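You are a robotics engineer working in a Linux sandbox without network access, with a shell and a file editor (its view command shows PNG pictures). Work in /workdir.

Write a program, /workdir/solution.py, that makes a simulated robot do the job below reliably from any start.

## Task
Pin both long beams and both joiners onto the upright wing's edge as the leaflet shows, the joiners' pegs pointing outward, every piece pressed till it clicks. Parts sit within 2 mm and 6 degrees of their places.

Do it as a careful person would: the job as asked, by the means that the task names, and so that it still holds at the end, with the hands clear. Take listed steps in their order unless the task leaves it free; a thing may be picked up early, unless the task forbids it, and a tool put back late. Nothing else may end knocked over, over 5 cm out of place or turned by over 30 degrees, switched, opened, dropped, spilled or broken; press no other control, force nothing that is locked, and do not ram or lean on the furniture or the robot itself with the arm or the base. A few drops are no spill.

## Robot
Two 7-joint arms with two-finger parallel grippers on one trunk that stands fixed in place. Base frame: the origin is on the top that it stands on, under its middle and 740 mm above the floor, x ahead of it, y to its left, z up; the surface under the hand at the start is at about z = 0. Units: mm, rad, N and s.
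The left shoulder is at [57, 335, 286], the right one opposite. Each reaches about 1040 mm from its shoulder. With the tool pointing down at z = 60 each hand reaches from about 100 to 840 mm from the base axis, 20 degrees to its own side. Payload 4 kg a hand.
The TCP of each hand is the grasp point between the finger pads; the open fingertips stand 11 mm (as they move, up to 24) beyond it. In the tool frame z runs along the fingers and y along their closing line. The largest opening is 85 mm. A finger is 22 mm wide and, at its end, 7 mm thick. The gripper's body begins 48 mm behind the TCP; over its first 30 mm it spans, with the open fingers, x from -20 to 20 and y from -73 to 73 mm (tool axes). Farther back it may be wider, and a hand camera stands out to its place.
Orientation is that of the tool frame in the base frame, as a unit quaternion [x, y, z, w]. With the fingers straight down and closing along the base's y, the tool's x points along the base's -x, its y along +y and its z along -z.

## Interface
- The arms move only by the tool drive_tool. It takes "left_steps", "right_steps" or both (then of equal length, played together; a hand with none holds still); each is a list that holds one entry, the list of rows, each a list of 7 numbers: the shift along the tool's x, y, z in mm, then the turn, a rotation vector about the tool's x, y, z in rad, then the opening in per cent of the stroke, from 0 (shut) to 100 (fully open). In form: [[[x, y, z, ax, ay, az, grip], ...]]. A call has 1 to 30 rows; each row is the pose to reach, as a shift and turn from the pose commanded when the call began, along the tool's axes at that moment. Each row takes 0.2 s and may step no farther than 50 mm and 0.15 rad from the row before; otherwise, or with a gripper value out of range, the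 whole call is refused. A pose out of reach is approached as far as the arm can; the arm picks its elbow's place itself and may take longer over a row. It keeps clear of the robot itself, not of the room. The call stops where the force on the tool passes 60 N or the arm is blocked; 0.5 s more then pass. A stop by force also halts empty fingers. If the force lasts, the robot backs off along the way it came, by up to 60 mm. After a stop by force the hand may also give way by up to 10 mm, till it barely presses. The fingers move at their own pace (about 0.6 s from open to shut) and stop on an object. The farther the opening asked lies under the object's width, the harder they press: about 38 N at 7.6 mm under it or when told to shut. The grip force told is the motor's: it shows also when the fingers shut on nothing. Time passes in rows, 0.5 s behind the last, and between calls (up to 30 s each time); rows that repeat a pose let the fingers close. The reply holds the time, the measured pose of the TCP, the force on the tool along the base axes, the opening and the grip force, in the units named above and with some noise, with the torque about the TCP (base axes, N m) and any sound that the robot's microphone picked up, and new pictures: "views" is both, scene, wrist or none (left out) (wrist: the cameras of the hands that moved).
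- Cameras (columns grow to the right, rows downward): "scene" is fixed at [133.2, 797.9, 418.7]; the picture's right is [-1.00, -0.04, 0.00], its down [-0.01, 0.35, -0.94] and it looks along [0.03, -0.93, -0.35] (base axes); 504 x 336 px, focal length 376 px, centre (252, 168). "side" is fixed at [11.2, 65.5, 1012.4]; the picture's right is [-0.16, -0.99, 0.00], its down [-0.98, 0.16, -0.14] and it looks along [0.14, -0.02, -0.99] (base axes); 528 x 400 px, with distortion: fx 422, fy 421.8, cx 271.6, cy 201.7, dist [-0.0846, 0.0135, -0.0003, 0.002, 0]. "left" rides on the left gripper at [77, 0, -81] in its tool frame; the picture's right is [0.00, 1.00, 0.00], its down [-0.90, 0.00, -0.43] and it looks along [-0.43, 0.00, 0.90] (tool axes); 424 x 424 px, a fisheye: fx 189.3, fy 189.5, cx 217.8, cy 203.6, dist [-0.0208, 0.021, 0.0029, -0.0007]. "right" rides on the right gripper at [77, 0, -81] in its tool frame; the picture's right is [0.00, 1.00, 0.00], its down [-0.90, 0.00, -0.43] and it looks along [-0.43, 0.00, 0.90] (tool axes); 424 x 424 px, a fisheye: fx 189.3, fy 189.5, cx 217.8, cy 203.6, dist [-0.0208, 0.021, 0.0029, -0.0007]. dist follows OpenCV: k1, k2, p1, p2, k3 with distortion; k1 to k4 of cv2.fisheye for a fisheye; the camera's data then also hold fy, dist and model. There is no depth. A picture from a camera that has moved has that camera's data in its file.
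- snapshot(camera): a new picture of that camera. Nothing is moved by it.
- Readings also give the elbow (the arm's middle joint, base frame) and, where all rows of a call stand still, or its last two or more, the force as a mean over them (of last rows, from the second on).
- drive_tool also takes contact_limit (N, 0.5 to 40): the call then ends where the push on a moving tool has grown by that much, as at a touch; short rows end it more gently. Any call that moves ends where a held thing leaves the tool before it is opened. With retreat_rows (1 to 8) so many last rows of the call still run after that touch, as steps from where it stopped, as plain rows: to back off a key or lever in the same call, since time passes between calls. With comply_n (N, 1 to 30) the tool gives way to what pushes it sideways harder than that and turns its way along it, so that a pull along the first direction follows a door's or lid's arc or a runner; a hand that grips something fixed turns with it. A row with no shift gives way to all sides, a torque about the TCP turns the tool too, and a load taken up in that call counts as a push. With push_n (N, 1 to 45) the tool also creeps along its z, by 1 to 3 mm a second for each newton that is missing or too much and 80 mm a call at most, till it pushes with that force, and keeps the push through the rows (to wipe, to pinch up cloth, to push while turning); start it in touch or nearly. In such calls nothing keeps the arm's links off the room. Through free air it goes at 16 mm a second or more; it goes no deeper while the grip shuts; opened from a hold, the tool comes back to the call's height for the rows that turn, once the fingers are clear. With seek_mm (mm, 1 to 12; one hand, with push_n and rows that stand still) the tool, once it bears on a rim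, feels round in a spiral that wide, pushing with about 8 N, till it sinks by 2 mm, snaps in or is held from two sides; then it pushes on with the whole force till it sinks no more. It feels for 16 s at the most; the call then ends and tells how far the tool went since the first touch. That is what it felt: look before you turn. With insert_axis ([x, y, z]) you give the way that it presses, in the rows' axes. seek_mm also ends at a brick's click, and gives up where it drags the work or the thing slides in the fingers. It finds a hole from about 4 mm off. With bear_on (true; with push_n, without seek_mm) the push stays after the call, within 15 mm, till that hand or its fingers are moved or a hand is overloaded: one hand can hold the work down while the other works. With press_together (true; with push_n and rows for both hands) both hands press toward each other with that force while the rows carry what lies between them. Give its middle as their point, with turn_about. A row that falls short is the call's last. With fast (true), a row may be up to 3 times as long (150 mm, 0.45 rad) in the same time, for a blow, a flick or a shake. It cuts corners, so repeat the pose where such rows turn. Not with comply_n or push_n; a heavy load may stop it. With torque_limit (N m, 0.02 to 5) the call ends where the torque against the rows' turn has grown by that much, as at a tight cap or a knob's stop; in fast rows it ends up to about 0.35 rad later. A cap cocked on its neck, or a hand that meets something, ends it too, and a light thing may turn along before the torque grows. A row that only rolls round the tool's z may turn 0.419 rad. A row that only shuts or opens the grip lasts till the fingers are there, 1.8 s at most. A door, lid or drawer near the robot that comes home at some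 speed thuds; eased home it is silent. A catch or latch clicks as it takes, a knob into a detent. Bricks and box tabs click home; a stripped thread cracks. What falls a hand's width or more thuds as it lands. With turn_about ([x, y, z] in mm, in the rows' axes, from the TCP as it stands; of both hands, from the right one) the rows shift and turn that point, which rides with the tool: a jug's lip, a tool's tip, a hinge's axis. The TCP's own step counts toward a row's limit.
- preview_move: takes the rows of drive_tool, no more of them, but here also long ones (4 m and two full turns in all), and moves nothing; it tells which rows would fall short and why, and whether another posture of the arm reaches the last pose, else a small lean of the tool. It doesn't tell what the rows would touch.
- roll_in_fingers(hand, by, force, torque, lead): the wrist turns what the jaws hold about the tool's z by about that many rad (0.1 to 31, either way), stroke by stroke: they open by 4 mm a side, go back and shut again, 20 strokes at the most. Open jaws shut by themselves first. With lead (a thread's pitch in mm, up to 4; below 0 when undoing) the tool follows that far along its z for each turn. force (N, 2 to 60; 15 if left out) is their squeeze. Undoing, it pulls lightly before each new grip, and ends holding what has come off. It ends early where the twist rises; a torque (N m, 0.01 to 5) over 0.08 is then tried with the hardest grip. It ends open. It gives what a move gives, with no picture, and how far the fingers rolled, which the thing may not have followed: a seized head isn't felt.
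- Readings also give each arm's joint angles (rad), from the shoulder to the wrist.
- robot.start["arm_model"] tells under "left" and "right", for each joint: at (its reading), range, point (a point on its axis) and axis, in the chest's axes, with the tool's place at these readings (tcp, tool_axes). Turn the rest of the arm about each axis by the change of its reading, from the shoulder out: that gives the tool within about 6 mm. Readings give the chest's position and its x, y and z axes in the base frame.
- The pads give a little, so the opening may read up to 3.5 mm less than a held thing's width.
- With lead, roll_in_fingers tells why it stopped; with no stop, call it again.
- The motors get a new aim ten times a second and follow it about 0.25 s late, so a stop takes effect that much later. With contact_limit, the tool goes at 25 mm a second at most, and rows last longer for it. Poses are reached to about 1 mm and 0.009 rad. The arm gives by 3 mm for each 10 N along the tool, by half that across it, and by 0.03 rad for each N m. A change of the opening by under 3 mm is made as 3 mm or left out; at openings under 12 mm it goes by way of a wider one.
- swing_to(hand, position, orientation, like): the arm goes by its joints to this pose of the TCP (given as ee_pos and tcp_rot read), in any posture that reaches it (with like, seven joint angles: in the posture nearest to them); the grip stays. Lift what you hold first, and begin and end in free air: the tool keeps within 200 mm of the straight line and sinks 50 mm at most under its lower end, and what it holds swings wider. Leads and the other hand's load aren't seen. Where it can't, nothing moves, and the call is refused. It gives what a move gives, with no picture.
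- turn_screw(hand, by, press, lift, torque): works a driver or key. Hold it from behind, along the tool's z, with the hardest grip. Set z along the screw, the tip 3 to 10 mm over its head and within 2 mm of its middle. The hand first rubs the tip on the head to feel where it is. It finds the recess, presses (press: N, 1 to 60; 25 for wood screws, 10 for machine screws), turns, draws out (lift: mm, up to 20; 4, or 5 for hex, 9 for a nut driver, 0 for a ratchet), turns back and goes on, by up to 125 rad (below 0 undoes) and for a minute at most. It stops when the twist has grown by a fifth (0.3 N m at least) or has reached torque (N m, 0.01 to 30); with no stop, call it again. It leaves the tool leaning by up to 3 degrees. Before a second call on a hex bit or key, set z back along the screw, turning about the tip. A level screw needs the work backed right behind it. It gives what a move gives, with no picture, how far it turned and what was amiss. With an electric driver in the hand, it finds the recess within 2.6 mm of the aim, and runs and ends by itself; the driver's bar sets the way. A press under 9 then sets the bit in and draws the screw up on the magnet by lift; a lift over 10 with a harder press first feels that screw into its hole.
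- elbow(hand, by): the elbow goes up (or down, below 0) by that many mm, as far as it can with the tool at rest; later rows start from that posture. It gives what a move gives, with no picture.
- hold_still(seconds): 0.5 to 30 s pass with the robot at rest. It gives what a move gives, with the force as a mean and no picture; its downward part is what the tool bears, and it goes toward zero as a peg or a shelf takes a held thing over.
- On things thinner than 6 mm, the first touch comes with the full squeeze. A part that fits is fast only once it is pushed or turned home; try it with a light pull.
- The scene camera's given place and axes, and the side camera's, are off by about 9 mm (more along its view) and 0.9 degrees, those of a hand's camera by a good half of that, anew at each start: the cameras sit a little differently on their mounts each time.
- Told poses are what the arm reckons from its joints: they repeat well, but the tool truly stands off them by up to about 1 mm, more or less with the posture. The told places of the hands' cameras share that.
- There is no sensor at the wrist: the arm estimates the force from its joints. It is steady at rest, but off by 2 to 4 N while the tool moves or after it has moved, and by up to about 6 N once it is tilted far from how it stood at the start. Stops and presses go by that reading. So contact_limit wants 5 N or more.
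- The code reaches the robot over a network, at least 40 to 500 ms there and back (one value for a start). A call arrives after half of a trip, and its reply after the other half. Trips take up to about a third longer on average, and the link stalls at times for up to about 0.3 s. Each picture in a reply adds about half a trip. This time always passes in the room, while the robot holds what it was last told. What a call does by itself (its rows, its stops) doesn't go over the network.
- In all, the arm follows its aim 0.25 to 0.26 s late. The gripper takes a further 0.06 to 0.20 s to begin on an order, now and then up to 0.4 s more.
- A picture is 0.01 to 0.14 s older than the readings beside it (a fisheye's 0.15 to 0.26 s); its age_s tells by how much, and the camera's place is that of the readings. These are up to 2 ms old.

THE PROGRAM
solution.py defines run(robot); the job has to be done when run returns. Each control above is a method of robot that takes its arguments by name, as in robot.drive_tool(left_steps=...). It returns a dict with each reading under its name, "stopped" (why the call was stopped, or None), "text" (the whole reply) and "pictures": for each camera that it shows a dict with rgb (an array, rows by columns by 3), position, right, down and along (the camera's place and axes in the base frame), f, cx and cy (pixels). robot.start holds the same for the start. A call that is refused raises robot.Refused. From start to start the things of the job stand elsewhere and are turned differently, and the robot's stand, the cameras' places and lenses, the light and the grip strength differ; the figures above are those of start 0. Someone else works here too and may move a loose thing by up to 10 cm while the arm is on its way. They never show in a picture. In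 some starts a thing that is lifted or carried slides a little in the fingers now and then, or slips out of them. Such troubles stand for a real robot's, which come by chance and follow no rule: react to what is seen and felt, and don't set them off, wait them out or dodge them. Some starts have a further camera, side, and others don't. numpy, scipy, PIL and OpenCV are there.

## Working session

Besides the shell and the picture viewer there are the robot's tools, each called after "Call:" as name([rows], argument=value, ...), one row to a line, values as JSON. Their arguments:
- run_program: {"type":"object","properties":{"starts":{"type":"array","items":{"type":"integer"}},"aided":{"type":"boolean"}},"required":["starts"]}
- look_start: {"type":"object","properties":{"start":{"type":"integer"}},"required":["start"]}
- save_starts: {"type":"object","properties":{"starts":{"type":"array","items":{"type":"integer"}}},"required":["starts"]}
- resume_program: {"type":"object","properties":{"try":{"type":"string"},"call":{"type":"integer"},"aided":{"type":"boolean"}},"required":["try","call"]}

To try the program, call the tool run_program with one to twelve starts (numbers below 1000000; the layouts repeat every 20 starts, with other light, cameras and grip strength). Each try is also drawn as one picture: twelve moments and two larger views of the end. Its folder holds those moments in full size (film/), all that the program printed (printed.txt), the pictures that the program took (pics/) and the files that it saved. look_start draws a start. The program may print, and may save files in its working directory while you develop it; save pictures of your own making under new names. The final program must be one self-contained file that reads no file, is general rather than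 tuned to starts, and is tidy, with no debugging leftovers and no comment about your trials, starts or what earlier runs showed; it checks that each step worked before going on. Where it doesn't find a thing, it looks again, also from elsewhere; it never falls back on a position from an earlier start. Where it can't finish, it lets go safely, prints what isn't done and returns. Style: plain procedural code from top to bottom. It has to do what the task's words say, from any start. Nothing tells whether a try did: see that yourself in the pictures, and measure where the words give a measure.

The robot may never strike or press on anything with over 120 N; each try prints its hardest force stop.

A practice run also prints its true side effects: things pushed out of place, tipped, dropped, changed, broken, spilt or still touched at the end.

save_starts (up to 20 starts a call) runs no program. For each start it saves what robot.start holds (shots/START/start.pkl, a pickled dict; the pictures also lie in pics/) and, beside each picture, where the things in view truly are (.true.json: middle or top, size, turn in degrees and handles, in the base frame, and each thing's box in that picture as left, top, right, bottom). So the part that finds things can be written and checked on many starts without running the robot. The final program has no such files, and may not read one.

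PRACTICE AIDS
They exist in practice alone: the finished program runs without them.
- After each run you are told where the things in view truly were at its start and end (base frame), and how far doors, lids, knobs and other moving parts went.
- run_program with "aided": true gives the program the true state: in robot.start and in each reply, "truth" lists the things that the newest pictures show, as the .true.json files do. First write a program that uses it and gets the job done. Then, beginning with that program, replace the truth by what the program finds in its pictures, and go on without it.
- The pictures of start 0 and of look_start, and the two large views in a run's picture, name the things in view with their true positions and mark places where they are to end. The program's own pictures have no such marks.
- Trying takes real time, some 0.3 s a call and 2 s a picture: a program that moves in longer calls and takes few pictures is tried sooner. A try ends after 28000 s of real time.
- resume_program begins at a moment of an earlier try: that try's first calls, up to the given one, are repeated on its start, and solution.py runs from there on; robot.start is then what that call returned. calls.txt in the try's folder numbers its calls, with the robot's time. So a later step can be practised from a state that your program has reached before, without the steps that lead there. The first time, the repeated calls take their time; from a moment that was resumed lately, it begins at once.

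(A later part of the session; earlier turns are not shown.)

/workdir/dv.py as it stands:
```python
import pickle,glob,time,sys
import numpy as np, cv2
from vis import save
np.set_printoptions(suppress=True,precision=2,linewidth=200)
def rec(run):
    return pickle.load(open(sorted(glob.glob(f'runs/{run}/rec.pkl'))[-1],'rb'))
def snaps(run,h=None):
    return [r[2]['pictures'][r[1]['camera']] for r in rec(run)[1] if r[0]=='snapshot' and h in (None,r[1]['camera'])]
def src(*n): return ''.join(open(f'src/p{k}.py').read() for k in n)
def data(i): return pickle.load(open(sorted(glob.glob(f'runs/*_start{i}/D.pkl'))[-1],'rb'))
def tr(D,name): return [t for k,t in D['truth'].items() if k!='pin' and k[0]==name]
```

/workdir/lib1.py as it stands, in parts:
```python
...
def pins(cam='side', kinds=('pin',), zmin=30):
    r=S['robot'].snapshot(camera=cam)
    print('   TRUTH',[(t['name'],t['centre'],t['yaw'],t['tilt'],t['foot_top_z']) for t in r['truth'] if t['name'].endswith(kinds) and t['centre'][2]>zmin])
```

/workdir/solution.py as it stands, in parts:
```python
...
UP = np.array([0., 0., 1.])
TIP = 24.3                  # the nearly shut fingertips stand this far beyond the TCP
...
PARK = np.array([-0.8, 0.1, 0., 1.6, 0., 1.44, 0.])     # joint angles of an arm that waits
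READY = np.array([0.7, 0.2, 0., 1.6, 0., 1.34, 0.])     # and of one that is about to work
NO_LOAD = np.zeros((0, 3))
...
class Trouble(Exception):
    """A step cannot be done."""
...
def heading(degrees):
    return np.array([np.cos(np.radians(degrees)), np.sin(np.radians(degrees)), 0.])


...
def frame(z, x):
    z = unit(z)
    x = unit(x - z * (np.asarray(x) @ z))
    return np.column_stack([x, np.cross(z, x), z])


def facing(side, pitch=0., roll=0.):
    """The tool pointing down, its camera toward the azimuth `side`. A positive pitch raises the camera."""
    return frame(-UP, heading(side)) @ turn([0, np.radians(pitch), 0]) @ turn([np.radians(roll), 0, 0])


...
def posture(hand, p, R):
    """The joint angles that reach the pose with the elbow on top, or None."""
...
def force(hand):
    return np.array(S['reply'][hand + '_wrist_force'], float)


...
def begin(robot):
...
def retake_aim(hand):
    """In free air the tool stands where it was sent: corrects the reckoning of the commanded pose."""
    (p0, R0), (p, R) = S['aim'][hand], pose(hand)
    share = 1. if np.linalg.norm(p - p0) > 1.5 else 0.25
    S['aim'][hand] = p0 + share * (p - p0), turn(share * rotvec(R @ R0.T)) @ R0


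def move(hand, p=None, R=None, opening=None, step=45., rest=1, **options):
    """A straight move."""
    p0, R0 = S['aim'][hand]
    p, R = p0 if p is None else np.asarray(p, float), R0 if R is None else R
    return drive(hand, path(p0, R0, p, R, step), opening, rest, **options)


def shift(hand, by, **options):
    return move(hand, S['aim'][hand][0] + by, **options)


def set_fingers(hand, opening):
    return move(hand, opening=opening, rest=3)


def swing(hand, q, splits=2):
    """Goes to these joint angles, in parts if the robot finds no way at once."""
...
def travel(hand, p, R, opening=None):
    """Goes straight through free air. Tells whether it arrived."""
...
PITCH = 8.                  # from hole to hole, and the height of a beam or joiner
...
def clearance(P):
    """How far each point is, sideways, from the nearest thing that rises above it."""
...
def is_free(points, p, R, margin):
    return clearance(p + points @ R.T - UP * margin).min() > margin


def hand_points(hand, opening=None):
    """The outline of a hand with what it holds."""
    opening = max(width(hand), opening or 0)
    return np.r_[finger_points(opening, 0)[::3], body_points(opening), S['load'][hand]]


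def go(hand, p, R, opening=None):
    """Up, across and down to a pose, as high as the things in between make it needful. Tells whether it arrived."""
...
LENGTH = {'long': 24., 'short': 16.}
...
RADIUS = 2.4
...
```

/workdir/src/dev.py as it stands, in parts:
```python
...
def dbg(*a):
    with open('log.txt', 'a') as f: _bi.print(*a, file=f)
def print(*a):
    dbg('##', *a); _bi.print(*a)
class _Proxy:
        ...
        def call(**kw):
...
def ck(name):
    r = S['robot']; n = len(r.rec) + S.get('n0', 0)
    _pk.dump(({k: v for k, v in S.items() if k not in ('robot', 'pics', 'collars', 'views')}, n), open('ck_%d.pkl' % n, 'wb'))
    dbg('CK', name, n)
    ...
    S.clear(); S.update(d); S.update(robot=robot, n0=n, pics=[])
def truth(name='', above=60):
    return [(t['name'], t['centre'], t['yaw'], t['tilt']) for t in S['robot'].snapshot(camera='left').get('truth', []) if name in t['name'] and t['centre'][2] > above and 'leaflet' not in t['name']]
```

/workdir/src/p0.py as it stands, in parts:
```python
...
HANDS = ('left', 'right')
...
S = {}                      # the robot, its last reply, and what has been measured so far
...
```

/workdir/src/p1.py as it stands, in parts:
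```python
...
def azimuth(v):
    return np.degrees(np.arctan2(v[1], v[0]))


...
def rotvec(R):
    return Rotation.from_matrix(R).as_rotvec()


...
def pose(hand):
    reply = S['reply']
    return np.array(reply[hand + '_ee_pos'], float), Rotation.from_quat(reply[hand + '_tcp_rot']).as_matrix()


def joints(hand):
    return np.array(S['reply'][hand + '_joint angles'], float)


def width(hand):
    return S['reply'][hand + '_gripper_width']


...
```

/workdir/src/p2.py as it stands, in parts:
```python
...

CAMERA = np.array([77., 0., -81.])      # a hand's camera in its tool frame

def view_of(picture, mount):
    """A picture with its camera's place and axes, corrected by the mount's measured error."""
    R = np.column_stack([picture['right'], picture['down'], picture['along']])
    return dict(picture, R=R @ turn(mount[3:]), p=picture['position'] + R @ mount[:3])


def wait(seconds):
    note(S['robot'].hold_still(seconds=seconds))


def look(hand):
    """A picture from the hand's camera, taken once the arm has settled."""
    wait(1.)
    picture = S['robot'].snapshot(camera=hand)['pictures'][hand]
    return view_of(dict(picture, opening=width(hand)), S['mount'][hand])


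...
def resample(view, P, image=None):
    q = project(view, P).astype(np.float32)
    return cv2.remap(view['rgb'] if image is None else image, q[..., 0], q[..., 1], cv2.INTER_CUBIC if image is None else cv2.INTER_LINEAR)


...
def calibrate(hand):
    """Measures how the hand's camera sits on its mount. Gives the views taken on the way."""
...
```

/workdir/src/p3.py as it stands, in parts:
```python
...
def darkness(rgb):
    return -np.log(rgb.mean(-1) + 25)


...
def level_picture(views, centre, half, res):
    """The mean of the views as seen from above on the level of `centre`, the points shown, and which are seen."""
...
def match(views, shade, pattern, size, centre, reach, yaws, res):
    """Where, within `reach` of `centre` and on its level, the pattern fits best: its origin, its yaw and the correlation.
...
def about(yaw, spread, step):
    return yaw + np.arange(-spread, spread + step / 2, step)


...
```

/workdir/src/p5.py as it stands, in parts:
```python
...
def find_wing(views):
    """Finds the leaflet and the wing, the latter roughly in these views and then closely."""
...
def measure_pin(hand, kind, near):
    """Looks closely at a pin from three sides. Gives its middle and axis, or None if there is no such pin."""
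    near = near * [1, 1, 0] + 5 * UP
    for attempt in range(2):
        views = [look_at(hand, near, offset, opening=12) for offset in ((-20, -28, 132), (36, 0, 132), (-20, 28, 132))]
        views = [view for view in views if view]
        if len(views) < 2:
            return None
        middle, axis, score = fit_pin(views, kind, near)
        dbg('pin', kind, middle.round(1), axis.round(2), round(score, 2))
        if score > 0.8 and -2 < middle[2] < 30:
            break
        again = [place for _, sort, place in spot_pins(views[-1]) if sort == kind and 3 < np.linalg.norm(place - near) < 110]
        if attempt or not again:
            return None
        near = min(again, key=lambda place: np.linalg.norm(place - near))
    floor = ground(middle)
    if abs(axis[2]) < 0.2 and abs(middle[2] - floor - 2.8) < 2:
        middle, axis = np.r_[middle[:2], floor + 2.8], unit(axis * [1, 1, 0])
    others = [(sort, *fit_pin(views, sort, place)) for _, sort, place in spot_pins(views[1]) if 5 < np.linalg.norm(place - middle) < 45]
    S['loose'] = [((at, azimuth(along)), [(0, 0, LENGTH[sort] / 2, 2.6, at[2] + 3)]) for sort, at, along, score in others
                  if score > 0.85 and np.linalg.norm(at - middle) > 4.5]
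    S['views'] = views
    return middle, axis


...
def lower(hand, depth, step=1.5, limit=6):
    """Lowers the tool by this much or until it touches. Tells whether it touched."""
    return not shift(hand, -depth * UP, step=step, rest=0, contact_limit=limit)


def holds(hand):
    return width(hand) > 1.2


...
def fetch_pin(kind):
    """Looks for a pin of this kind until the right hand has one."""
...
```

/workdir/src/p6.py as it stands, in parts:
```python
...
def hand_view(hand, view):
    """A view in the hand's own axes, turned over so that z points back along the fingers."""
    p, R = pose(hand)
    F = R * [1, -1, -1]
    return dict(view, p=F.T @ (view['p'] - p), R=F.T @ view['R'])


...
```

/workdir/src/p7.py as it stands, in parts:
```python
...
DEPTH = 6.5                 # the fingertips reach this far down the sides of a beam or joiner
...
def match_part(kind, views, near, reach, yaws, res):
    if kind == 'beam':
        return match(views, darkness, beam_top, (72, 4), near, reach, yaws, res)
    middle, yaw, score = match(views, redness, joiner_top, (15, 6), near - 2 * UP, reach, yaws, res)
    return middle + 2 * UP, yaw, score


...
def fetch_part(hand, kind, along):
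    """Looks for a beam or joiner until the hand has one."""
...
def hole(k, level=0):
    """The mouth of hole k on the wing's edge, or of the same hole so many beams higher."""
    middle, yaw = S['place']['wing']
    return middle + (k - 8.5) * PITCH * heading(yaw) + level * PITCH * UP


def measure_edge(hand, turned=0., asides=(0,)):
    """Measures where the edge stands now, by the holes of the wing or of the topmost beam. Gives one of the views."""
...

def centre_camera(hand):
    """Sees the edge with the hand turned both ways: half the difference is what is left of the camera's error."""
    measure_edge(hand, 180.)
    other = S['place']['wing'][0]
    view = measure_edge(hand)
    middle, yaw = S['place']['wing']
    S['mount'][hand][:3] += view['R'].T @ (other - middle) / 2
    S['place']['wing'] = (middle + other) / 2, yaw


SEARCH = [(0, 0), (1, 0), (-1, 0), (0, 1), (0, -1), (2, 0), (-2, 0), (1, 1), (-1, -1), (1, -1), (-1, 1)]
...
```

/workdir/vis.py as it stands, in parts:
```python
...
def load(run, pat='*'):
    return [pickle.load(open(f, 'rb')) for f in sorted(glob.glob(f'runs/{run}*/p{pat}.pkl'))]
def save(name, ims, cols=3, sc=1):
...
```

View /workdir/tmp/a.png

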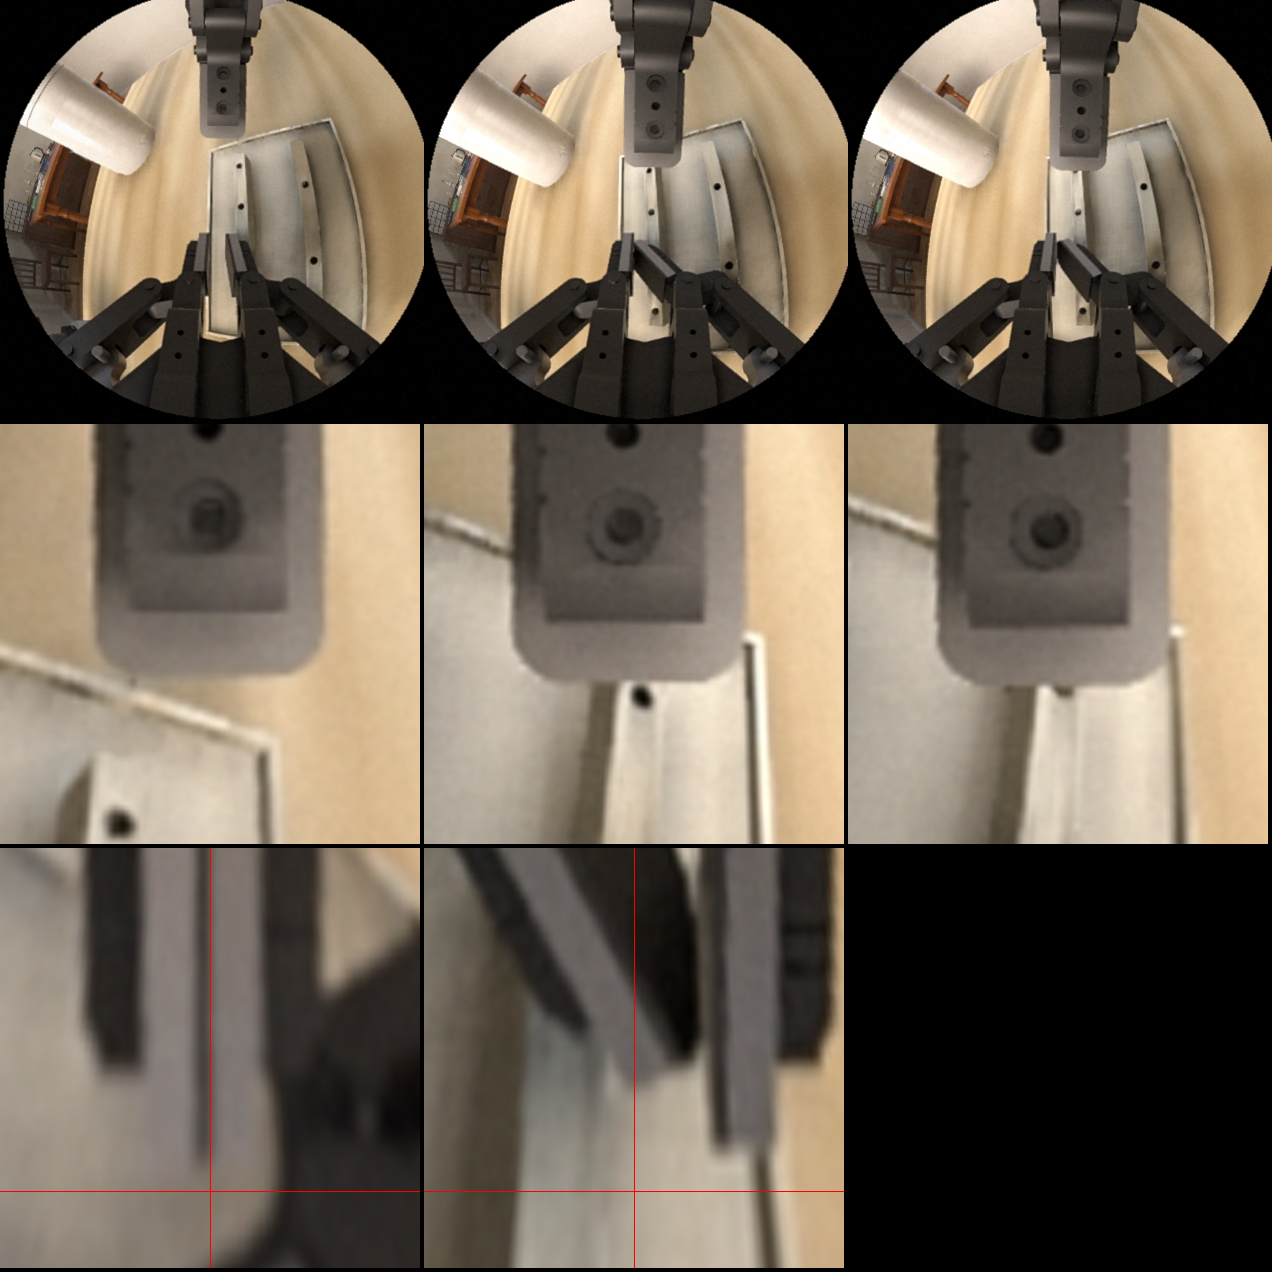

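```bash
cd /workdir && python3 - <<'E'
from dv import *
st,r=rec('028_start9')
print(st['text'][:600])
for n,kw,rep in r[:4]: print(n,rep.get('left_gripper_width'),rep.get('right_gripper_width'),rep.get('stopped'))
print([(t['name'],t['centre']) for t in st.get('truth',[])])
E
grep -E '^(35[0-9]|36[0-8]) ' runs/027_start9/log.txt | cut -c1-120; sed -n '945,962p' runs/028_start9/calls.txt; sed -n '958,962p' runs/027_start9/calls.txt
```

```text
time: 1620.2
left_ee_pos: [267.4, 233.9, 87.8]
left_tcp_rot: [-0.098, 0.893, -0.368, -0.24]
left_wrist_force: [-3.0, 0.8, -1.0]
left_wrist_torque: [-0.19, -0.13, 0.52]
left_gripper_width: 0.0
left_gripper_force: 23.6
left_joint angles: [-0.398, 0.771, -0.037, 2.22, -0.649, 1.011, -2.398]
left_elbow: [328.2, 449.0, 588.0]
right_ee_pos: [255.8, 181.4, 67.9]
right_tcp_rot: [0.7, 0.562, 0.091, -0.431]
right_wrist_force: [-2.8, 0.6, 1.7]
right_wrist_torque: [-0.15, -0.24, -0.17]
right_gripper_width: 14.0
right_gripper_force: 0.1
right_joint angles: [0.131, 1.243, -1.045, 1.915, 0.431, 0.131, 0.36]

drive_tool 0.0 13.7 None
drive_tool 0.0 14.0 None
drive_tool 0.0 14.0 None
hold_still 0.0 14.0 None
[('long pin', [250.0, -125.0, 106.0]), ('long pin', [250.0, 12.0, 106.0]), ('short pin', [250.0, -77.0, 101.0]), ('long beam', [277.0, -310.0, 16.0]), ('long beam', [250.0, -44.0, 106.0]), ('pin tray', [270.0, 184.0, 10.0]), ('upright wing', [250.0, -60.0, 58.0]), ('slotted holder', [250.0, -60.0, 19.0]), ('wing leaflet', [515.0, -104.0, 133.0])]
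350 drR 1586 4 [128.8, 88.6, 24.4] F [0.0, -1.4, 2.1] w 6.5 q   
351 drR 1588 5 [128.1, 88.0, 56.6] F [-1.3, -0.6, 1.4] w 6.5 q   
352 drR 1592 14 [262.9, 197.8, 82.2] F [-2.6, 1.3, 0.4] w 6.5 q [0.2, 1.2, -1.1, 1.9, 0.4, 0.2, 0.4]  
353 hoR 1594 0 [262.7, 197.7, 82.1] F [-2.5, 1.2, 0.5] w 6.5 q [0.2, 1.2, -1.1, 1.9, 0.4, 0.2, 0.4]  
354 snap right
355 swL 1603 0 [285.7, 272.5, 321.0] F [-2.2, 1.4, -0.9] w 12.8 q [-0.4, 0.3, 0.0, 1.9, -0.5, 1.7, -2.8]  
356 drL 1605 7 [286.0, 271.9, 120.5] F [-3.9, 2.3, 0.1] w 12.8 q [-0.4, 0.7, 0.0, 2.1, -0.6, 1.2, -2.5]  
357 drL 1607 3 [272.7, 245.6, 97.3] F [-2.7, 0.1, -0.1] w 12.8 q   
358 hoR 1608 0 [262.7, 197.7, 82.1] F [-2.7, 1.3, 0.5] w 6.5 q [0.2, 1.2, -1.1, 1.9, 0.4, 0.2, 0.4]  
359 drL 1611 10 [268.1, 234.6, 87.9] F [-3.1, 0.7, 0.3] w 12.8 q [-0.4, 0.8, -0.0, 2.2, -0.7, 1.0, -2.4] {'contact_limit
360 drL 1612 2 [267.6, 235.9, 88.2] F [-3.6, 0.2, -0.4] w 12.8 q   
361 drL 1614 4 [268.4, 234.8, 88.9] F [-2.8, -0.3, -0.4] w 4.9 q   
362 hoR 1616 0 [261.7, 196.0, 79.8] F [-1.6, 2.3, 0.2] w 6.5 q [0.2, 1.2, -1.1, 1.9, 0.4, 0.2, 0.4]  
363 snap right
364 drR 1618 4 [261.7, 196.0, 79.8] F [-1.1, 0.9, 0.9] w 14.0 q   
365 drR 1620 5 [256.1, 183.1, 69.3] F [-1.9, 0.6, 1.2] w 14.0 q   
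366 hoR 1622 0 [256.1, 183.2, 69.4] F [-1.9, 0.6, 1.2] w 14.0 q [0.1, 1.2, -1.0, 1.9, 0.4, 0.1, 0.4]  
367 snap right
368 drR 1624 2 [269.8, 154.5, 93.0] F [-3.1, 0.2, 1.1] w 14.0 q   
945 1586.4 s drive_tool
946 1588.2 s drive_tool
947 1592.0 s drive_tool
948 1593.7 s hold_still
949 1594.1 s snapshot
950 1603.3 s swing_to
951 1605.5 s drive_tool
952 1607.0 s drive_tool
953 1608.2 s hold_still
954 1611.2 s drive_tool
955 1612.4 s drive_tool
956 1614.2 s drive_tool
957 1616.0 s hold_still
958 1616.4 s snapshot
959 1618.4 s drive_tool
960 1620.2 s drive_tool
961 1621.8 s drive_tool
962 1623.1 s drive_tool
958 1616.1 s snapshot
959 1618.2 s drive_tool
960 1620.0 s drive_tool
961 1621.8 s hold_still
962 1622.1 s snapshot
```

```bash
cd /workdir && cat > t4.py <<'E'
from dv import *
exec(src(0,1,2,3,4,5,6,7))
mount=pickle.load(open('runs/027_start9/ck_655.pkl','rb'))[0]['mount']
print(mount)
def finger_middle(view):
    y,z=np.arange(-22,22.05,0.1),np.arange(8,-17,-0.5)
    P=np.stack(np.broadcast_arrays(11.,y[None],z[:,None]),-1)
    im=darkness(resample(view,P).astype(np.float32))
    g=np.abs(np.gradient(cv2.GaussianBlur(im,(0,0),2),axis=1))
    g-=g.mean()
    c=sum(np.convolve(r,r) for r in g)
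    k=len(y)-1
    return (np.argmax(c[k-80:k+81])-80)*0.05, im
ims=[]
for run,idx in (('027_start9',(8,11,15,18,76,81,84,199,202,376,379,447,450,453,457,459)),('024_start9',(14,19,24,28))):
  st,r=rec(run)
  for i,(n,kw,rep) in enumerate(r,1):
    if n=='snapshot' and kw['camera']=='left' and any(abs(i-j)<=1 for j in idx) and r[i-2][0]=='hold_still':
        S['reply']=r[i-2][2]
        v=hand_view('left',view_of(dict(rep['pictures']['left'],opening=width('left')),mount['left']))
        y,im=finger_middle(v)
        m=match([v], darkness, beam_top, (72, 4), np.array([0 if run[:3]=='027' else 24,0,-17.8]), 3, about(0, 1.5, 0.1), 0.1) if i>440 or run[:3]=='024' else ''
        print(run,i,width('left'),round(y,2),m)
        if m:
            rgb,P,_=level_picture([v],np.array([30,0,-17.8]),(55,10),0.15); rgb[:,rgb.shape[1]//2]=(255,0,0); ims.append(rgb)
save('tmp/a.png',ims,12,1)
E
python3 t4.py
```

```text
{'left': array([-0.82,  0.63, -5.29, -0.  ,  0.01, -0.  ]), 'right': array([-0.68, -3.54,  0.82, -0.  ,  0.  , -0.  ])}
027_start9 8 16.0 0.95 
027_start9 11 16.0 0.65 
027_start9 15 16.0 -1.05 
027_start9 18 16.0 -1.5 
027_start9 76 7.6 -1.2 
027_start9 81 7.6 -1.35 
027_start9 84 7.6 -1.5 
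027_start9 199 4.9 -1.1 
027_start9 202 4.9 -0.95 
027_start9 376 4.9 -1.35 
027_start9 379 4.9 -1.2 
027_start9 448 7.2 -1.45 (array([ -0.3,  -2.4, -17.8]), np.float64(1.5000000000000027), np.float32(0.20717217))
027_start9 451 7.2 -1.35 (array([  0.1,  -2.2, -17.8]), np.float64(1.1000000000000023), np.float32(0.20999064))
027_start9 454 7.2 -1.3 (array([  0.3,  -2.3, -17.8]), np.float64(1.5000000000000027), np.float32(0.27887365))
027_start9 457 7.2 -1.4 (array([  0.6,  -1.5, -17.8]), np.float64(1.3322676295501878e-15), np.float32(0.34563792))
027_start9 459 7.2 -1.4 (array([  0.5,  -1.5, -17.8]), np.float64(1.3322676295501878e-15), np.float32(0.34606954))
024_start9 14 16.7 -1.3 (array([ 25. ,   0. , -17.8]), np.float64(1.3322676295501878e-15), np.float32(0.578836))
024_start9 19 7.6 -1.35 (array([ 24.7,  -1.4, -17.8]), np.float64(0.6000000000000019), np.float32(0.5812714))
024_start9 25 7.2 -1.3 (array([ 24.7,  -1.5, -17.8]), np.float64(0.5000000000000018), np.float32(0.41601348))
```

```bash
cd /workdir && cat > t5.py <<'E'
from dv import *
exec(src(0,1,2,3,4,5,6,7))
mount=pickle.load(open('runs/027_start9/ck_655.pkl','rb'))[0]['mount']
ims=[]
st,r=rec('027_start9')
for i in (8,11,15,18,84,459):
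    S['reply']=r[i-2][2]
    v=hand_view('left',view_of(dict(r[i-1][2]['pictures']['left'],opening=width('left')),mount['left']))
    y,z=np.arange(-25,25.05,0.1),np.arange(15,-30,-0.1)
    P=np.stack(np.broadcast_arrays(11.,y[None],z[:,None]),-1)
    im=resample(v,P); im[:,250]=(255,0,0); im[393]=(255,0,0); ims.append(im); print(v['p'])
save('tmp/a.png',ims,3,1)
E
python3 t5.py
```

```text
[78.66  2.23 86.82]
[79.06  1.93 86.72]
[78.51  0.07 86.95]
[78.51 -0.32 86.95]
[78.41 -0.16 86.65]
[78.61 -0.23 86.85]
```

```bash
cd /workdir && cat > t5.py <<'E'
from dv import *
exec(src(0,1,2,3,4,5,6,7))
np.set_printoptions(precision=3)
st,r=rec('027_start9')
print(r[7][2].keys())
for i in (8,11,15,18,84,459):
    S['reply']=r[i-2][2]; p,R=pose('left')
    pic=r[i-1][2]['pictures']['left']
    print(i,p,S['reply']['left_tcp_rot'],round(azimuth(R[:,0]),2),R.T@(pic['position']-p),R.T@pic['right'],R.T@pic['along'],joints('left'))
E
python3 t5.py
```

```text
dict_keys(['stopped', 'text', 'taken', 'truth', 'pictures'])
8 [249.1 -80.1 175. ] [0.707, 0.708, 0.001, -0.002] 90.08 [ 76.949  -1.407 -81.772] [-0.     1.    -0.001] [-0.431  0.001  0.902] [ 1.072  0.478 -0.096  1.688  0.052  0.981 -2.758]
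11 [ 249.1 -160.2  175.2] [0.707, 0.708, 0.001, -0.002] 90.08 [ 77.349  -1.107 -81.671] [-0.001  1.    -0.   ] [-0.431  0.     0.902] [ 1.154  0.628 -0.08   1.414  0.052  1.105 -2.813]
15 [246.7  73.8 175.1] [0.71, -0.705, 0.0, 0.0] -89.6 [ 76.797   0.743 -81.9  ] [-0.001  1.     0.   ] [-0.431 -0.001  0.902] [ 0.15   0.368 -1.     2.086  0.401  0.892  0.185]
18 [248.3  -6.4 174.9] [0.709, -0.705, 0.0, 0.0] -89.68 [ 76.795   1.134 -81.9  ] [-0.001  1.     0.   ] [-0.432 -0.001  0.902] [ 0.407  0.511 -0.925  1.887  0.487  0.988  0.016]
84 [249.   -6.  175.2] [0.708, -0.706, 0.001, -0.001] -89.84 [ 76.697   0.986 -81.603] [-0.001  1.    -0.001] [-0.432  0.001  0.902] [ 0.445  0.485 -0.857  1.888  0.443  0.969  0.065]
459 [263.1  -6.2 175.5] [0.71, -0.705, 0.0, 0.0] -89.6 [ 76.895   1.043 -81.8  ] [-0.001  1.     0.   ] [-0.431 -0.001  0.902] [ 0.347  0.557 -0.991  1.862  0.545  1.023 -0.003]
```

```bash
cd /workdir && cat > t5.py <<'E'
from dv import *
exec(src(0,1,2,3,4,5,6,7))
for run in ('023_start9','022_start1','022_start2','022_start4','022_start5'):
  st,r=rec(run)
  for h in HANDS:
    rows=[]
    for i,(n,kw,rep) in enumerate(r):
        if n=='snapshot' and kw['camera']==h and r[i-1][0]=='hold_still':
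            S['reply']=r[i-1][2]; p,R=pose(h); pic=rep['pictures'][h]
            rows.append((p,R,pic['position'],np.column_stack([pic['right'],pic['down'],pic['along']])))
    A=np.concatenate([np.c_[R,np.eye(3)] for p,R,c,C in rows]); b=np.concatenate([c-p for p,R,c,C in rows])
    x=np.linalg.lstsq(A,b,rcond=None)[0]
    rv=np.array([rotvec(R.T@C) for p,R,c,C in rows])
    print(run,h,len(rows),'tool',x[:3],'base',x[3:],'rms',(A@x-b).std().round(2),'max',np.abs(A@x-b).max().round(2),'rot sd',(rv.std(0)*1000).round(1))
E
python3 t5.py
```

```text
023_start9 left 10 tool [ 76.8   -0.1  -81.43] base [-0.87  0.01  0.51] rms 0.12 max 0.28 rot sd [0.8 0.8 0.9]
023_start9 right 56 tool [ 76.94   0.03 -81.45] base [-0.93 -0.33 -0.21] rms 0.16 max 0.53 rot sd [0.7 1.  0.8]Traceback (most recent call last):
  File "/workdir/t5.py", line 4, in <module>
    st,r=rec(run)
         ~~~^^^^^
  File "/workdir/dv.py", line 6, in rec
    return pickle.load(open(sorted(glob.glob(f'runs/{run}/rec.pkl'))[-1],'rb'))
                            ~~~~~~~~~~~~~~~~~~~~~~~~~~~~~~~~~~~~~~~~^^^^
IndexError: list index out of range
```

```bash
cd /workdir && ls runs/*/rec.pkl; sed -i "s/for run in (.*):/for run in [f.split('\/')[1] for f in sorted(glob.glob('runs\/01[6-9]*\/rec.pkl')+glob.glob('runs\/02[0-2]*\/rec.pkl'))]:/; s/ and r\[i-1\]\[0\]=='hold_still'/ and r[i-1][0] in ('hold_still','drive_tool') and not isinstance(r[i-1][2],str)/; s/    A=np.conc/    if len(rows)<8: continue\n    A=np.conc/" t5.py && python3 t5.py
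```

```text
runs/014_start11/rec.pkl
runs/014_start15/rec.pkl
runs/015_start17/rec.pkl
runs/016_start0/rec.pkl
runs/016_start1/rec.pkl
runs/016_start2/rec.pkl
runs/016_start3/rec.pkl
runs/016_start4/rec.pkl
runs/016_start5/rec.pkl
runs/016_start6/rec.pkl
runs/016_start7/rec.pkl
runs/016_start8/rec.pkl
runs/016_start9/rec.pkl
runs/017_start3/rec.pkl
runs/017_start6/rec.pkl
runs/018_start9/rec.pkl
runs/020_start9/rec.pkl
runs/023_start9/rec.pkl
runs/024_start9/rec.pkl
runs/025_start9/rec.pkl
runs/026_start9/rec.pkl
runs/027_start9/rec.pkl
runs/028_start9/rec.pkl
016_start0 left 17 tool [ 76.87  -0.01 -81.29] base [0.87 0.64 0.69] rms 0.17 max 0.37 rot sd [1.1 1.  0.7]
016_start0 right 23 tool [ 76.9   -0.06 -81.72] base [ 0.45  0.91 -0.54] rms 0.14 max 0.42 rot sd [1.1 0.9 0.9]
016_start1 left 17 tool [ 76.75  -0.04 -81.02] base [-0.4  -1.08  1.02] rms 0.23 max 0.55 rot sd [0.7 0.8 0.8]
016_start1 right 23 tool [ 76.98  -0.05 -81.74] base [ 0.08 -0.97 -0.47] rms 0.16 max 0.58 rot sd [0.8 1.  0.7]
016_start2 left 17 tool [ 76.95  -0.06 -81.46] base [-1.21 -0.5   0.67] rms 0.31 max 1.15 rot sd [1.1 1.1 0.6]
016_start2 right 23 tool [ 76.82  -0.06 -81.53] base [-0.72 -0.97 -0.36] rms 0.21 max 0.64 rot sd [1.1 1.  0.8]
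016_start3 left 17 tool [ 76.83   0.05 -81.29] base [ 0.25 -0.76  0.59] rms 0.2 max 0.55 rot sd [1.1 1.7 1. ]
016_start3 right 23 tool [ 76.95  -0.06 -81.53] base [ 0.62 -0.55 -0.21] rms 0.2 max 0.54 rot sd [1.7 1.5 0.9]
016_start4 left 17 tool [ 76.95  -0.11 -81.5 ] base [-0.71  1.04  0.6 ] rms 0.14 max 0.39 rot sd [1.1 0.9 0.9]
016_start4 right 23 tool [ 76.9    0.04 -81.46] base [-1.09  0.4  -0.36] rms 0.2 max 0.45 rot sd [1.  1.3 0.8]
016_start5 left 17 tool [ 76.83   0.06 -81.35] base [-0.82  0.78  0.7 ] rms 0.23 max 0.57 rot sd [1.  1.1 1. ]
016_start5 right 23 tool [ 76.87  -0.08 -81.34] base [-1.13  0.08 -0.08] rms 0.24 max 0.67 rot sd [1.2 1.3 0.6]
016_start6 left 17 tool [ 76.87   0.09 -81.6 ] base [ 0.43 -0.69  0.36] rms 0.2 max 0.46 rot sd [1.4 1.2 0.9]
016_start6 right 23 tool [ 76.98  -0.03 -81.94] base [ 0.72 -0.49 -0.58] rms 0.2 max 0.64 rot sd [1.1 1.1 0.8]
016_start7 left 17 tool [ 76.88   0.12 -81.49] base [0.53 0.98 0.53] rms 0.28 max 0.73 rot sd [1.1 1.3 1.1]
016_start7 right 23 tool [ 76.97   0.03 -81.48] base [-0.27  0.86 -0.22] rms 0.25 max 0.56 rot sd [1.  1.2 1.1]
016_start8 left 17 tool [ 77.01   0.15 -81.37] base [ 0.95 -0.55  0.6 ] rms 0.27 max 0.75 rot sd [1.  0.9 0.8]
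016_start8 right 23 tool [ 76.8   -0.09 -81.33] base [ 1.14 -0.05 -0.06] rms 0.25 max 0.76 rot sd [0.9 0.9 1.1]
016_start9 left 17 tool [ 76.84   0.21 -81.34] base [-0.68  0.2   0.64] rms 0.24 max 0.66 rot sd [1.  1.5 0.8]
016_start9 right 23 tool [ 76.94  -0.05 -81.75] base [-0.87 -0.38 -0.46] rms 0.24 max 0.56 rot sd [1.1 1.  0.9]
017_start3 right 29 tool [ 76.9   -0.03 -81.11] base [ 0.55 -0.49  0.09] rms 0.14 max 0.5 rot sd [0.9 0.9 0.9]
017_start6 right 29 tool [ 76.9    0.08 -81.61] base [ 0.59 -0.45 -0.32] rms 0.15 max 0.38 rot sd [0.6 0.9 0.6]
018_start9 left 10 tool [ 76.82  -0.09 -81.37] base [-0.91  0.04  0.57] rms 0.16 max 0.39 rot sd [1.  0.7 0.8]
018_start9 right 97 tool [ 76.9    0.02 -81.48] base [-0.88 -0.32 -0.26] rms 0.17 max 0.51 rot sd [1.  1.  0.8]
```

```bash
cd /workdir && cat > t5.py <<'E'
from dv import *
exec(src(0,1,2,3,4,5,6,7))
mount=pickle.load(open('runs/027_start9/ck_655.pkl','rb'))[0]['mount']
blue=lambda rgb:-np.log(rgb[...,2]+25)
for run,idx in (('027_start9',(448,451,454,457,459)),('024_start9',(19,25,30))):
  st,r=rec(run)
  for i in idx:
        if r[i-1][0]!='snapshot': continue
        S['reply']=r[i-2][2]; p,R=pose('left')
        v=hand_view('left',view_of(dict(r[i-1][2]['pictures']['left'],opening=width('left'),position=p+R@[76.9,0,-81.5]),mount['left']))
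        print(run,i,[ (lambda m:(m[0][:2].round(1),round(m[1],1),round(float(m[2]),2)))(match([v], sh, beam_top, (72, 4), np.array([0 if run[:3]=='027' else 24,0,-17.8]), 3, about(0, 1.5, 0.1), 0.1)) for sh in (darkness,blue)])
E
python3 t5.py | sed 's/np.float64//g'
python3 - <<'E'
s=open('src/p2.py').read()
s=s.replace("CAMERA = np.array([77., 0., -81.]) ","CAMERA = np.array([77., 0., -81.5])")
s=s.replace('''    """A picture from the hand's camera, taken once the arm has settled."""
    wait(1.)
    picture = S['robot'].snapshot(camera=hand)['pictures'][hand]
    return view_of(dict(picture, opening=width(hand)), S['mount'][hand])''','''    """A picture from the hand's camera once the arm has settled, placed by the tool's own reading."""
    wait(1.)
    p, R = pose(hand)
    reply = S['robot'].snapshot(camera=hand)
    S['truth'] = reply.get('truth', [])
    return view_of(dict(reply['pictures'][hand], position=p + R @ CAMERA, opening=width(hand)), S['mount'][hand])


def seen_from(view, origin, axes):
    """The view in other axes."""
    return dict(view, p=axes.T @ (view['p'] - origin), R=axes.T @ view['R'])''')
open('src/p2.py','w').write(s)
s=open('src/dev.py').read()
s=s.replace("""def truth(name='', above=60):
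    return [(t['name'], t['centre'], t['yaw'], t['tilt']) for t in S['robot'].snapshot(camera='left').get('truth', []) if""","""def truth(name='', above=60):
    return [(t['name'], t['centre'], t['yaw'], t['tilt']) for t in S.get('truth', []) if""")
open('src/dev.py','w').write(s)
s=open('src/p5.py').read()
s=s.replace("""    if abs(axis[2]) < 0.2 and abs(middle[2] - floor - 2.8) < 2:
""","""    alone = clearance(np.r_[middle[:2], floor + 1] + np.array([-0.5, 0, 0.5])[:, None] * LENGTH[kind] * axis * [1, 1, 0]).min() > 3
    if abs(axis[2]) < (0.45 if alone else 0.2) and abs(middle[2] - floor - 2.8) < 2:
""")
s=s.replace("dbg('pin', kind, middle.round(1), axis.round(2), round(score, 2))","dbg('pin', kind, middle.round(1), axis.round(2), round(score, 2), [t[1:] for t in truth('pin', -9) if np.linalg.norm(t[1] - middle) < 6])")
open('src/p5.py','w').write(s)
E
cat > src/p6.py <<'E'


# ---------------------------------------------------------------- passing a pin from hand to hand

def meeting_poses():
    """The right hand's pose, the left hand's axes, and its places at the right fingertips and before the right camera."""
    R = frame([-0.35, 0.707, -0.61], np.array([0.35, 0.707, 0.61]))
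    Q = frame(-R[:, 0], -R[:, 1])
    for z in (75, 110, 150, 200, 280):
        for x, y in ((260, 220), (240, 260), (240, 180), (230, 300)):
            p = np.array([x, y, z]) - R @ [11, 0, 21.3]
            meet, show = p + R @ [11 + TIP, 0, 21.3], p + R @ [83 + TIP, 0, -6]
            if all(is_free(hand_points(hand, 20), at, axes, 12) and posture(hand, at, axes) is not None
                   for hand, axes, at in (('right', R, p), ('left', Q, meet), ('left', Q, show))):
                return p, R, Q, meet, show
    raise Trouble('there is no room to pass a pin')


def bring_together(opening=None):
    """Brings the left hand before the right one's camera."""
    call('right')
    p, R, Q, meet, show = meeting_poses()
    if not (go('right', p, R) and swing('left', posture('left', show + 160 * UP, Q)) and travel('left', show, Q, opening)):
        raise Trouble('the hands cannot get together')
    return Q, meet, show


def pass_pin():
    """Gives the pin from the right hand to the left one, which feels its way up to the right fingers."""
    Q, meet, show = bring_together(14)
    S['pics'].append(look('right'))
    if holds('right'):
        travel('left', meet - 25 * Q[:, 2], Q)
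        travel('left', meet - 12 * Q[:, 2], Q)
        wait(0.5)
        touched = not move('left', meet + 8 * Q[:, 2], Q, step=2, rest=0, contact_limit=5)
        dbg('meet', touched, ((pose('left')[0] - meet) @ Q).round(1))
        shift('left', -0.6 * Q[:, 2])
        set_fingers('left', 0)
        dbg('both', width('left'), width('right'))
        set_fingers('right', 14)
        move('left', meet - 25 * Q[:, 2], Q, step=8)
        travel('left', show, Q)


def finger_back(a, b):
    pad = np.hypot(np.maximum(a - TIP + 5, 0), np.maximum(np.abs(b) - 6, 0)) < 5
    return 0.5 * pad + 0.5 * ((a < TIP - 5.8) & (np.abs(b) < 7.6)), (a > 10) & (a < TIP + 3) & (np.abs(b) < 14) & ((a < TIP - 1) | (np.abs(b) > 5))


def pin_end(a, b):
    return (a < 0) & (np.abs(b) < RADIUS), (a > -8) & (a < 4) & (np.abs(b) < 6)


def pin_in_hand(kind):
    """Sees with the right camera how the left hand holds the pin. Gives its tip and its axis in the tool's axes, or None."""
    views = []
    for aside in (0, 12):
        shift('left', aside * S['aim']['left'][1][:, 0])
        view = look('right')
        p, R = pose('left')
        views.append(seen_from(view, p, R[:, [2, 0, 1]] * [1, -1, -1]))
    S['pics'] += views
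    finger, lean, fit = match(views, darkness, finger_back, (TIP + 3, 14), 7.5 * UP, 6, [0.], 0.1)
    tip, yaw, score = match(views, darkness, pin_end, (8, 6), np.array([TIP + LENGTH[kind] - 7, 0, 0]), 10, about(0, 30, 3), 0.2)
    tip, yaw, score = match(views, darkness, pin_end, (8, 6), tip, 1, about(yaw, 3, 0.5), 0.1)
    dbg('in hand', finger.round(1), round(fit, 2), (tip - finger).round(1), yaw, round(score, 2), width('left'))
    if not holds('left') or min(fit, score) < 0.6:
        return None
    return np.array([finger[1] - tip[1], 0, tip[0] - finger[0]]), np.array([-heading(yaw)[1], 0, heading(yaw)[0]])
E
python3 - <<'E'
s=open('/workdir/src/p7.py').read()
a=s.index('def centre_camera'); 
s=s[:a]+'''SEARCH = [(0, 0), (0.9, 0), (-0.9, 0), (0, 0.8), (0, -0.8), (1.8, 0), (-1.8, 0), (0.9, 0.8), (-0.9, -0.8), (0.9, -0.8), (-0.9, 0.8)]


def push(hand, most):
    """Pushes down in small steps until something clicks or the force reaches `most`."""
    clicks = S['clicks']
    for _ in range(30):
        if S['clicks'] > clicks or force(hand)[2] > most:
            break
        shift(hand, -0.8 * UP)


def put_on(hand, p, R, free, most):
    """Brings what the hand holds home to the pose p, the last `free` mm in its hole or on its pins. Tells whether it clicked."""
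    clicks = S['clicks']
    rel = lambda: ((S['aim'][hand][0] - p).round(1)[2], (pose(hand)[0] - p).round(1), force(hand), width(hand))
    go(hand, p + (free + 15) * UP, R)
    for offset in SEARCH:
        above = p + R[:, :2] @ offset + (free + 3.5) * UP
        travel(hand, above, R)
        wait(1.)
        touched = lower(hand, free + 3.5)
        dbg('down', offset, touched, *rel())
        if pose(hand)[0][2] < p[2] + 6.3:
            push(hand, most)
            dbg('pushed', *rel())
            if S['clicks'] > clicks or pose(hand)[0][2] < p[2] + 3:
                break
        move(hand, above, R)
    return S['clicks'] > clicks


def let_go(hand):
    here = pose(hand)[0]
    move(hand, np.r_[S['aim'][hand][0][:2], here[2] - 0.5])
    set_fingers(hand, width(hand) + 8)
    S['load'][hand] = NO_LOAD
    move(hand, here + 30 * UP, step=8)
    retake_aim(hand)


def set_pin(kind, k):
    for attempt in range(4):
        fetch_pin(kind)
        pass_pin()
        pin = pin_in_hand(kind)
        if pin:
            break
    else:
        raise Trouble('no pin')
    tip, axis = pin
    S['load']['left'] = tip[None]
    call('left')
    measure_edge('left')
    R = facing(S['place']['wing'][1]) @ frame(axis, np.array([1., 0, 0])).T
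    done = put_on('left', hole(k, len(S['beams']) - 1) - R @ tip, R, 8, 18)
    if not done: raise Trouble('no click')
    let_go('left')
    S['pins'].append(k)


def set_beam(first, grip):
    hand = 'left'
    fetch_part(hand, 'beam', (grip - first - 7) * PITCH)
    measure_edge(hand, asides=(-15, 15))
    view = look(hand)
    p, R = pose(hand)
    view = seen_from(view, p, R * [1, -1, -1])
    middle, yaw, score = match_part('beam', [view], np.array([(first + 7 - grip) * PITCH, 0, DEPTH - TIP]), 6, about(0, 2, 0.1), 0.15)
    dbg('in hand', middle.round(1), round(yaw, 1), round(score, 2), [(R.T @ (t[1] - p)).round(1) for t in truth('beam', 125)])
    R = facing(S['place']['wing'][1])
    p = hole(first + 7, len(S['beams']) + 1) - R @ (middle * [1, 0, -1])
    done = put_on(hand, p, R, 16 if first == 0 else 8, 28)
    if not done: raise Trouble('no click')
    let_go(hand)
    S['beams'].append(first + 7)


def set_joiner(k, level, turned):
    hand = 'left'
    fetch_part(hand, 'joiner', 0)
    S['pics'].append(look(hand))
    measure_edge(hand)
    S['pics'].append(look(hand))
    dbg('in hand', [(pose(hand)[1].T @ (t[1] - pose(hand)[0])).round(1) for t in truth('joiner', 125)])
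    done = put_on(hand, hole(k, level + 1) + (TIP - DEPTH) * UP, facing(S['place']['wing'][1] + turned), 16 - 8 * level, 22)
    if not done: raise Trouble('no click')
    let_go(hand)
'''
s=s.replace("return match(views, darkness, beam_top, (72, 4), near, reach, yaws, res)","return match(views, darkness, beam_top, (72, 4), near, reach, yaws, res)")
open('/workdir/src/p7.py','w').write(s)
E
cat > ex17.py <<'E'


def run(robot):
    begin(robot); S['pics'] = []
    for k in HANDS: move(k, pose(k)[0] * [1, 1, 0] + [0, 0, 400])
    swing('right', PARK); swing('left', READY + [0, 0, 0, 0, 0, 0, 1.5])
    find_wing(calibrate('left'))
    call('right'); calibrate('right')
    try:
        for step in ((set_pin, 'long', 0), (set_pin, 'long', 17), (set_pin, 'short', 6), (set_pin, 'short', 11), (set_beam, 0, 4),
                     (set_joiner, 17, 0, 0), (set_pin, 'short', 3), (set_pin, 'short', 14), (set_beam, 3, 10), (set_joiner, 0, 1, 180)):
            ck('===== %s %s' % (step[0].__name__, step[1:]))
            step[0](*step[1:])
        print('done')
    except Trouble as e:
        print('trouble', e)
    finally:
        import pickle; pickle.dump((S['pics'], S.get('collars')), open('V.pkl', 'wb'))
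E
cat src/p[0-7].py ex17.py src/dev.py > solution.py
```

```text
027_start9 448 [(array([ 0.2, -1.4]), (1.5), 0.21), (array([ 0.3, -1.5]), (1.5), 0.18)]
027_start9 451 [(array([ 0.4, -0.9]), (0.7), 0.21), (array([ 0.5, -0.4]), (0.0), 0.19)]
027_start9 454 [(array([ 0.6, -1.3]), (1.5), 0.28), (array([ 0.7, -1.3]), (1.3), 0.24)]
027_start9 457 [(array([ 0.7, -0.4]), (0.0), 0.34), (array([ 0.6, -0.5]), (0.0), 0.27)]
027_start9 459 [(array([ 0.7, -0.4]), (0.0), 0.34), (array([ 0.7, -0.4]), (0.0), 0.27)]
024_start9 19 [(array([24.9, -0.4]), (0.6), 0.58), (array([24.9, -0.4]), (0.7), 0.57)]
024_start9 25 [(array([25.1, -0.3]), (0.4), 0.41), (array([25.1, -0.4]), (0.5), 0.38)]
024_start9 30 [(array([24.9, -0.4]), (0.4), 0.47), (array([24.8, -0.2]), (0.0), 0.4)]
```

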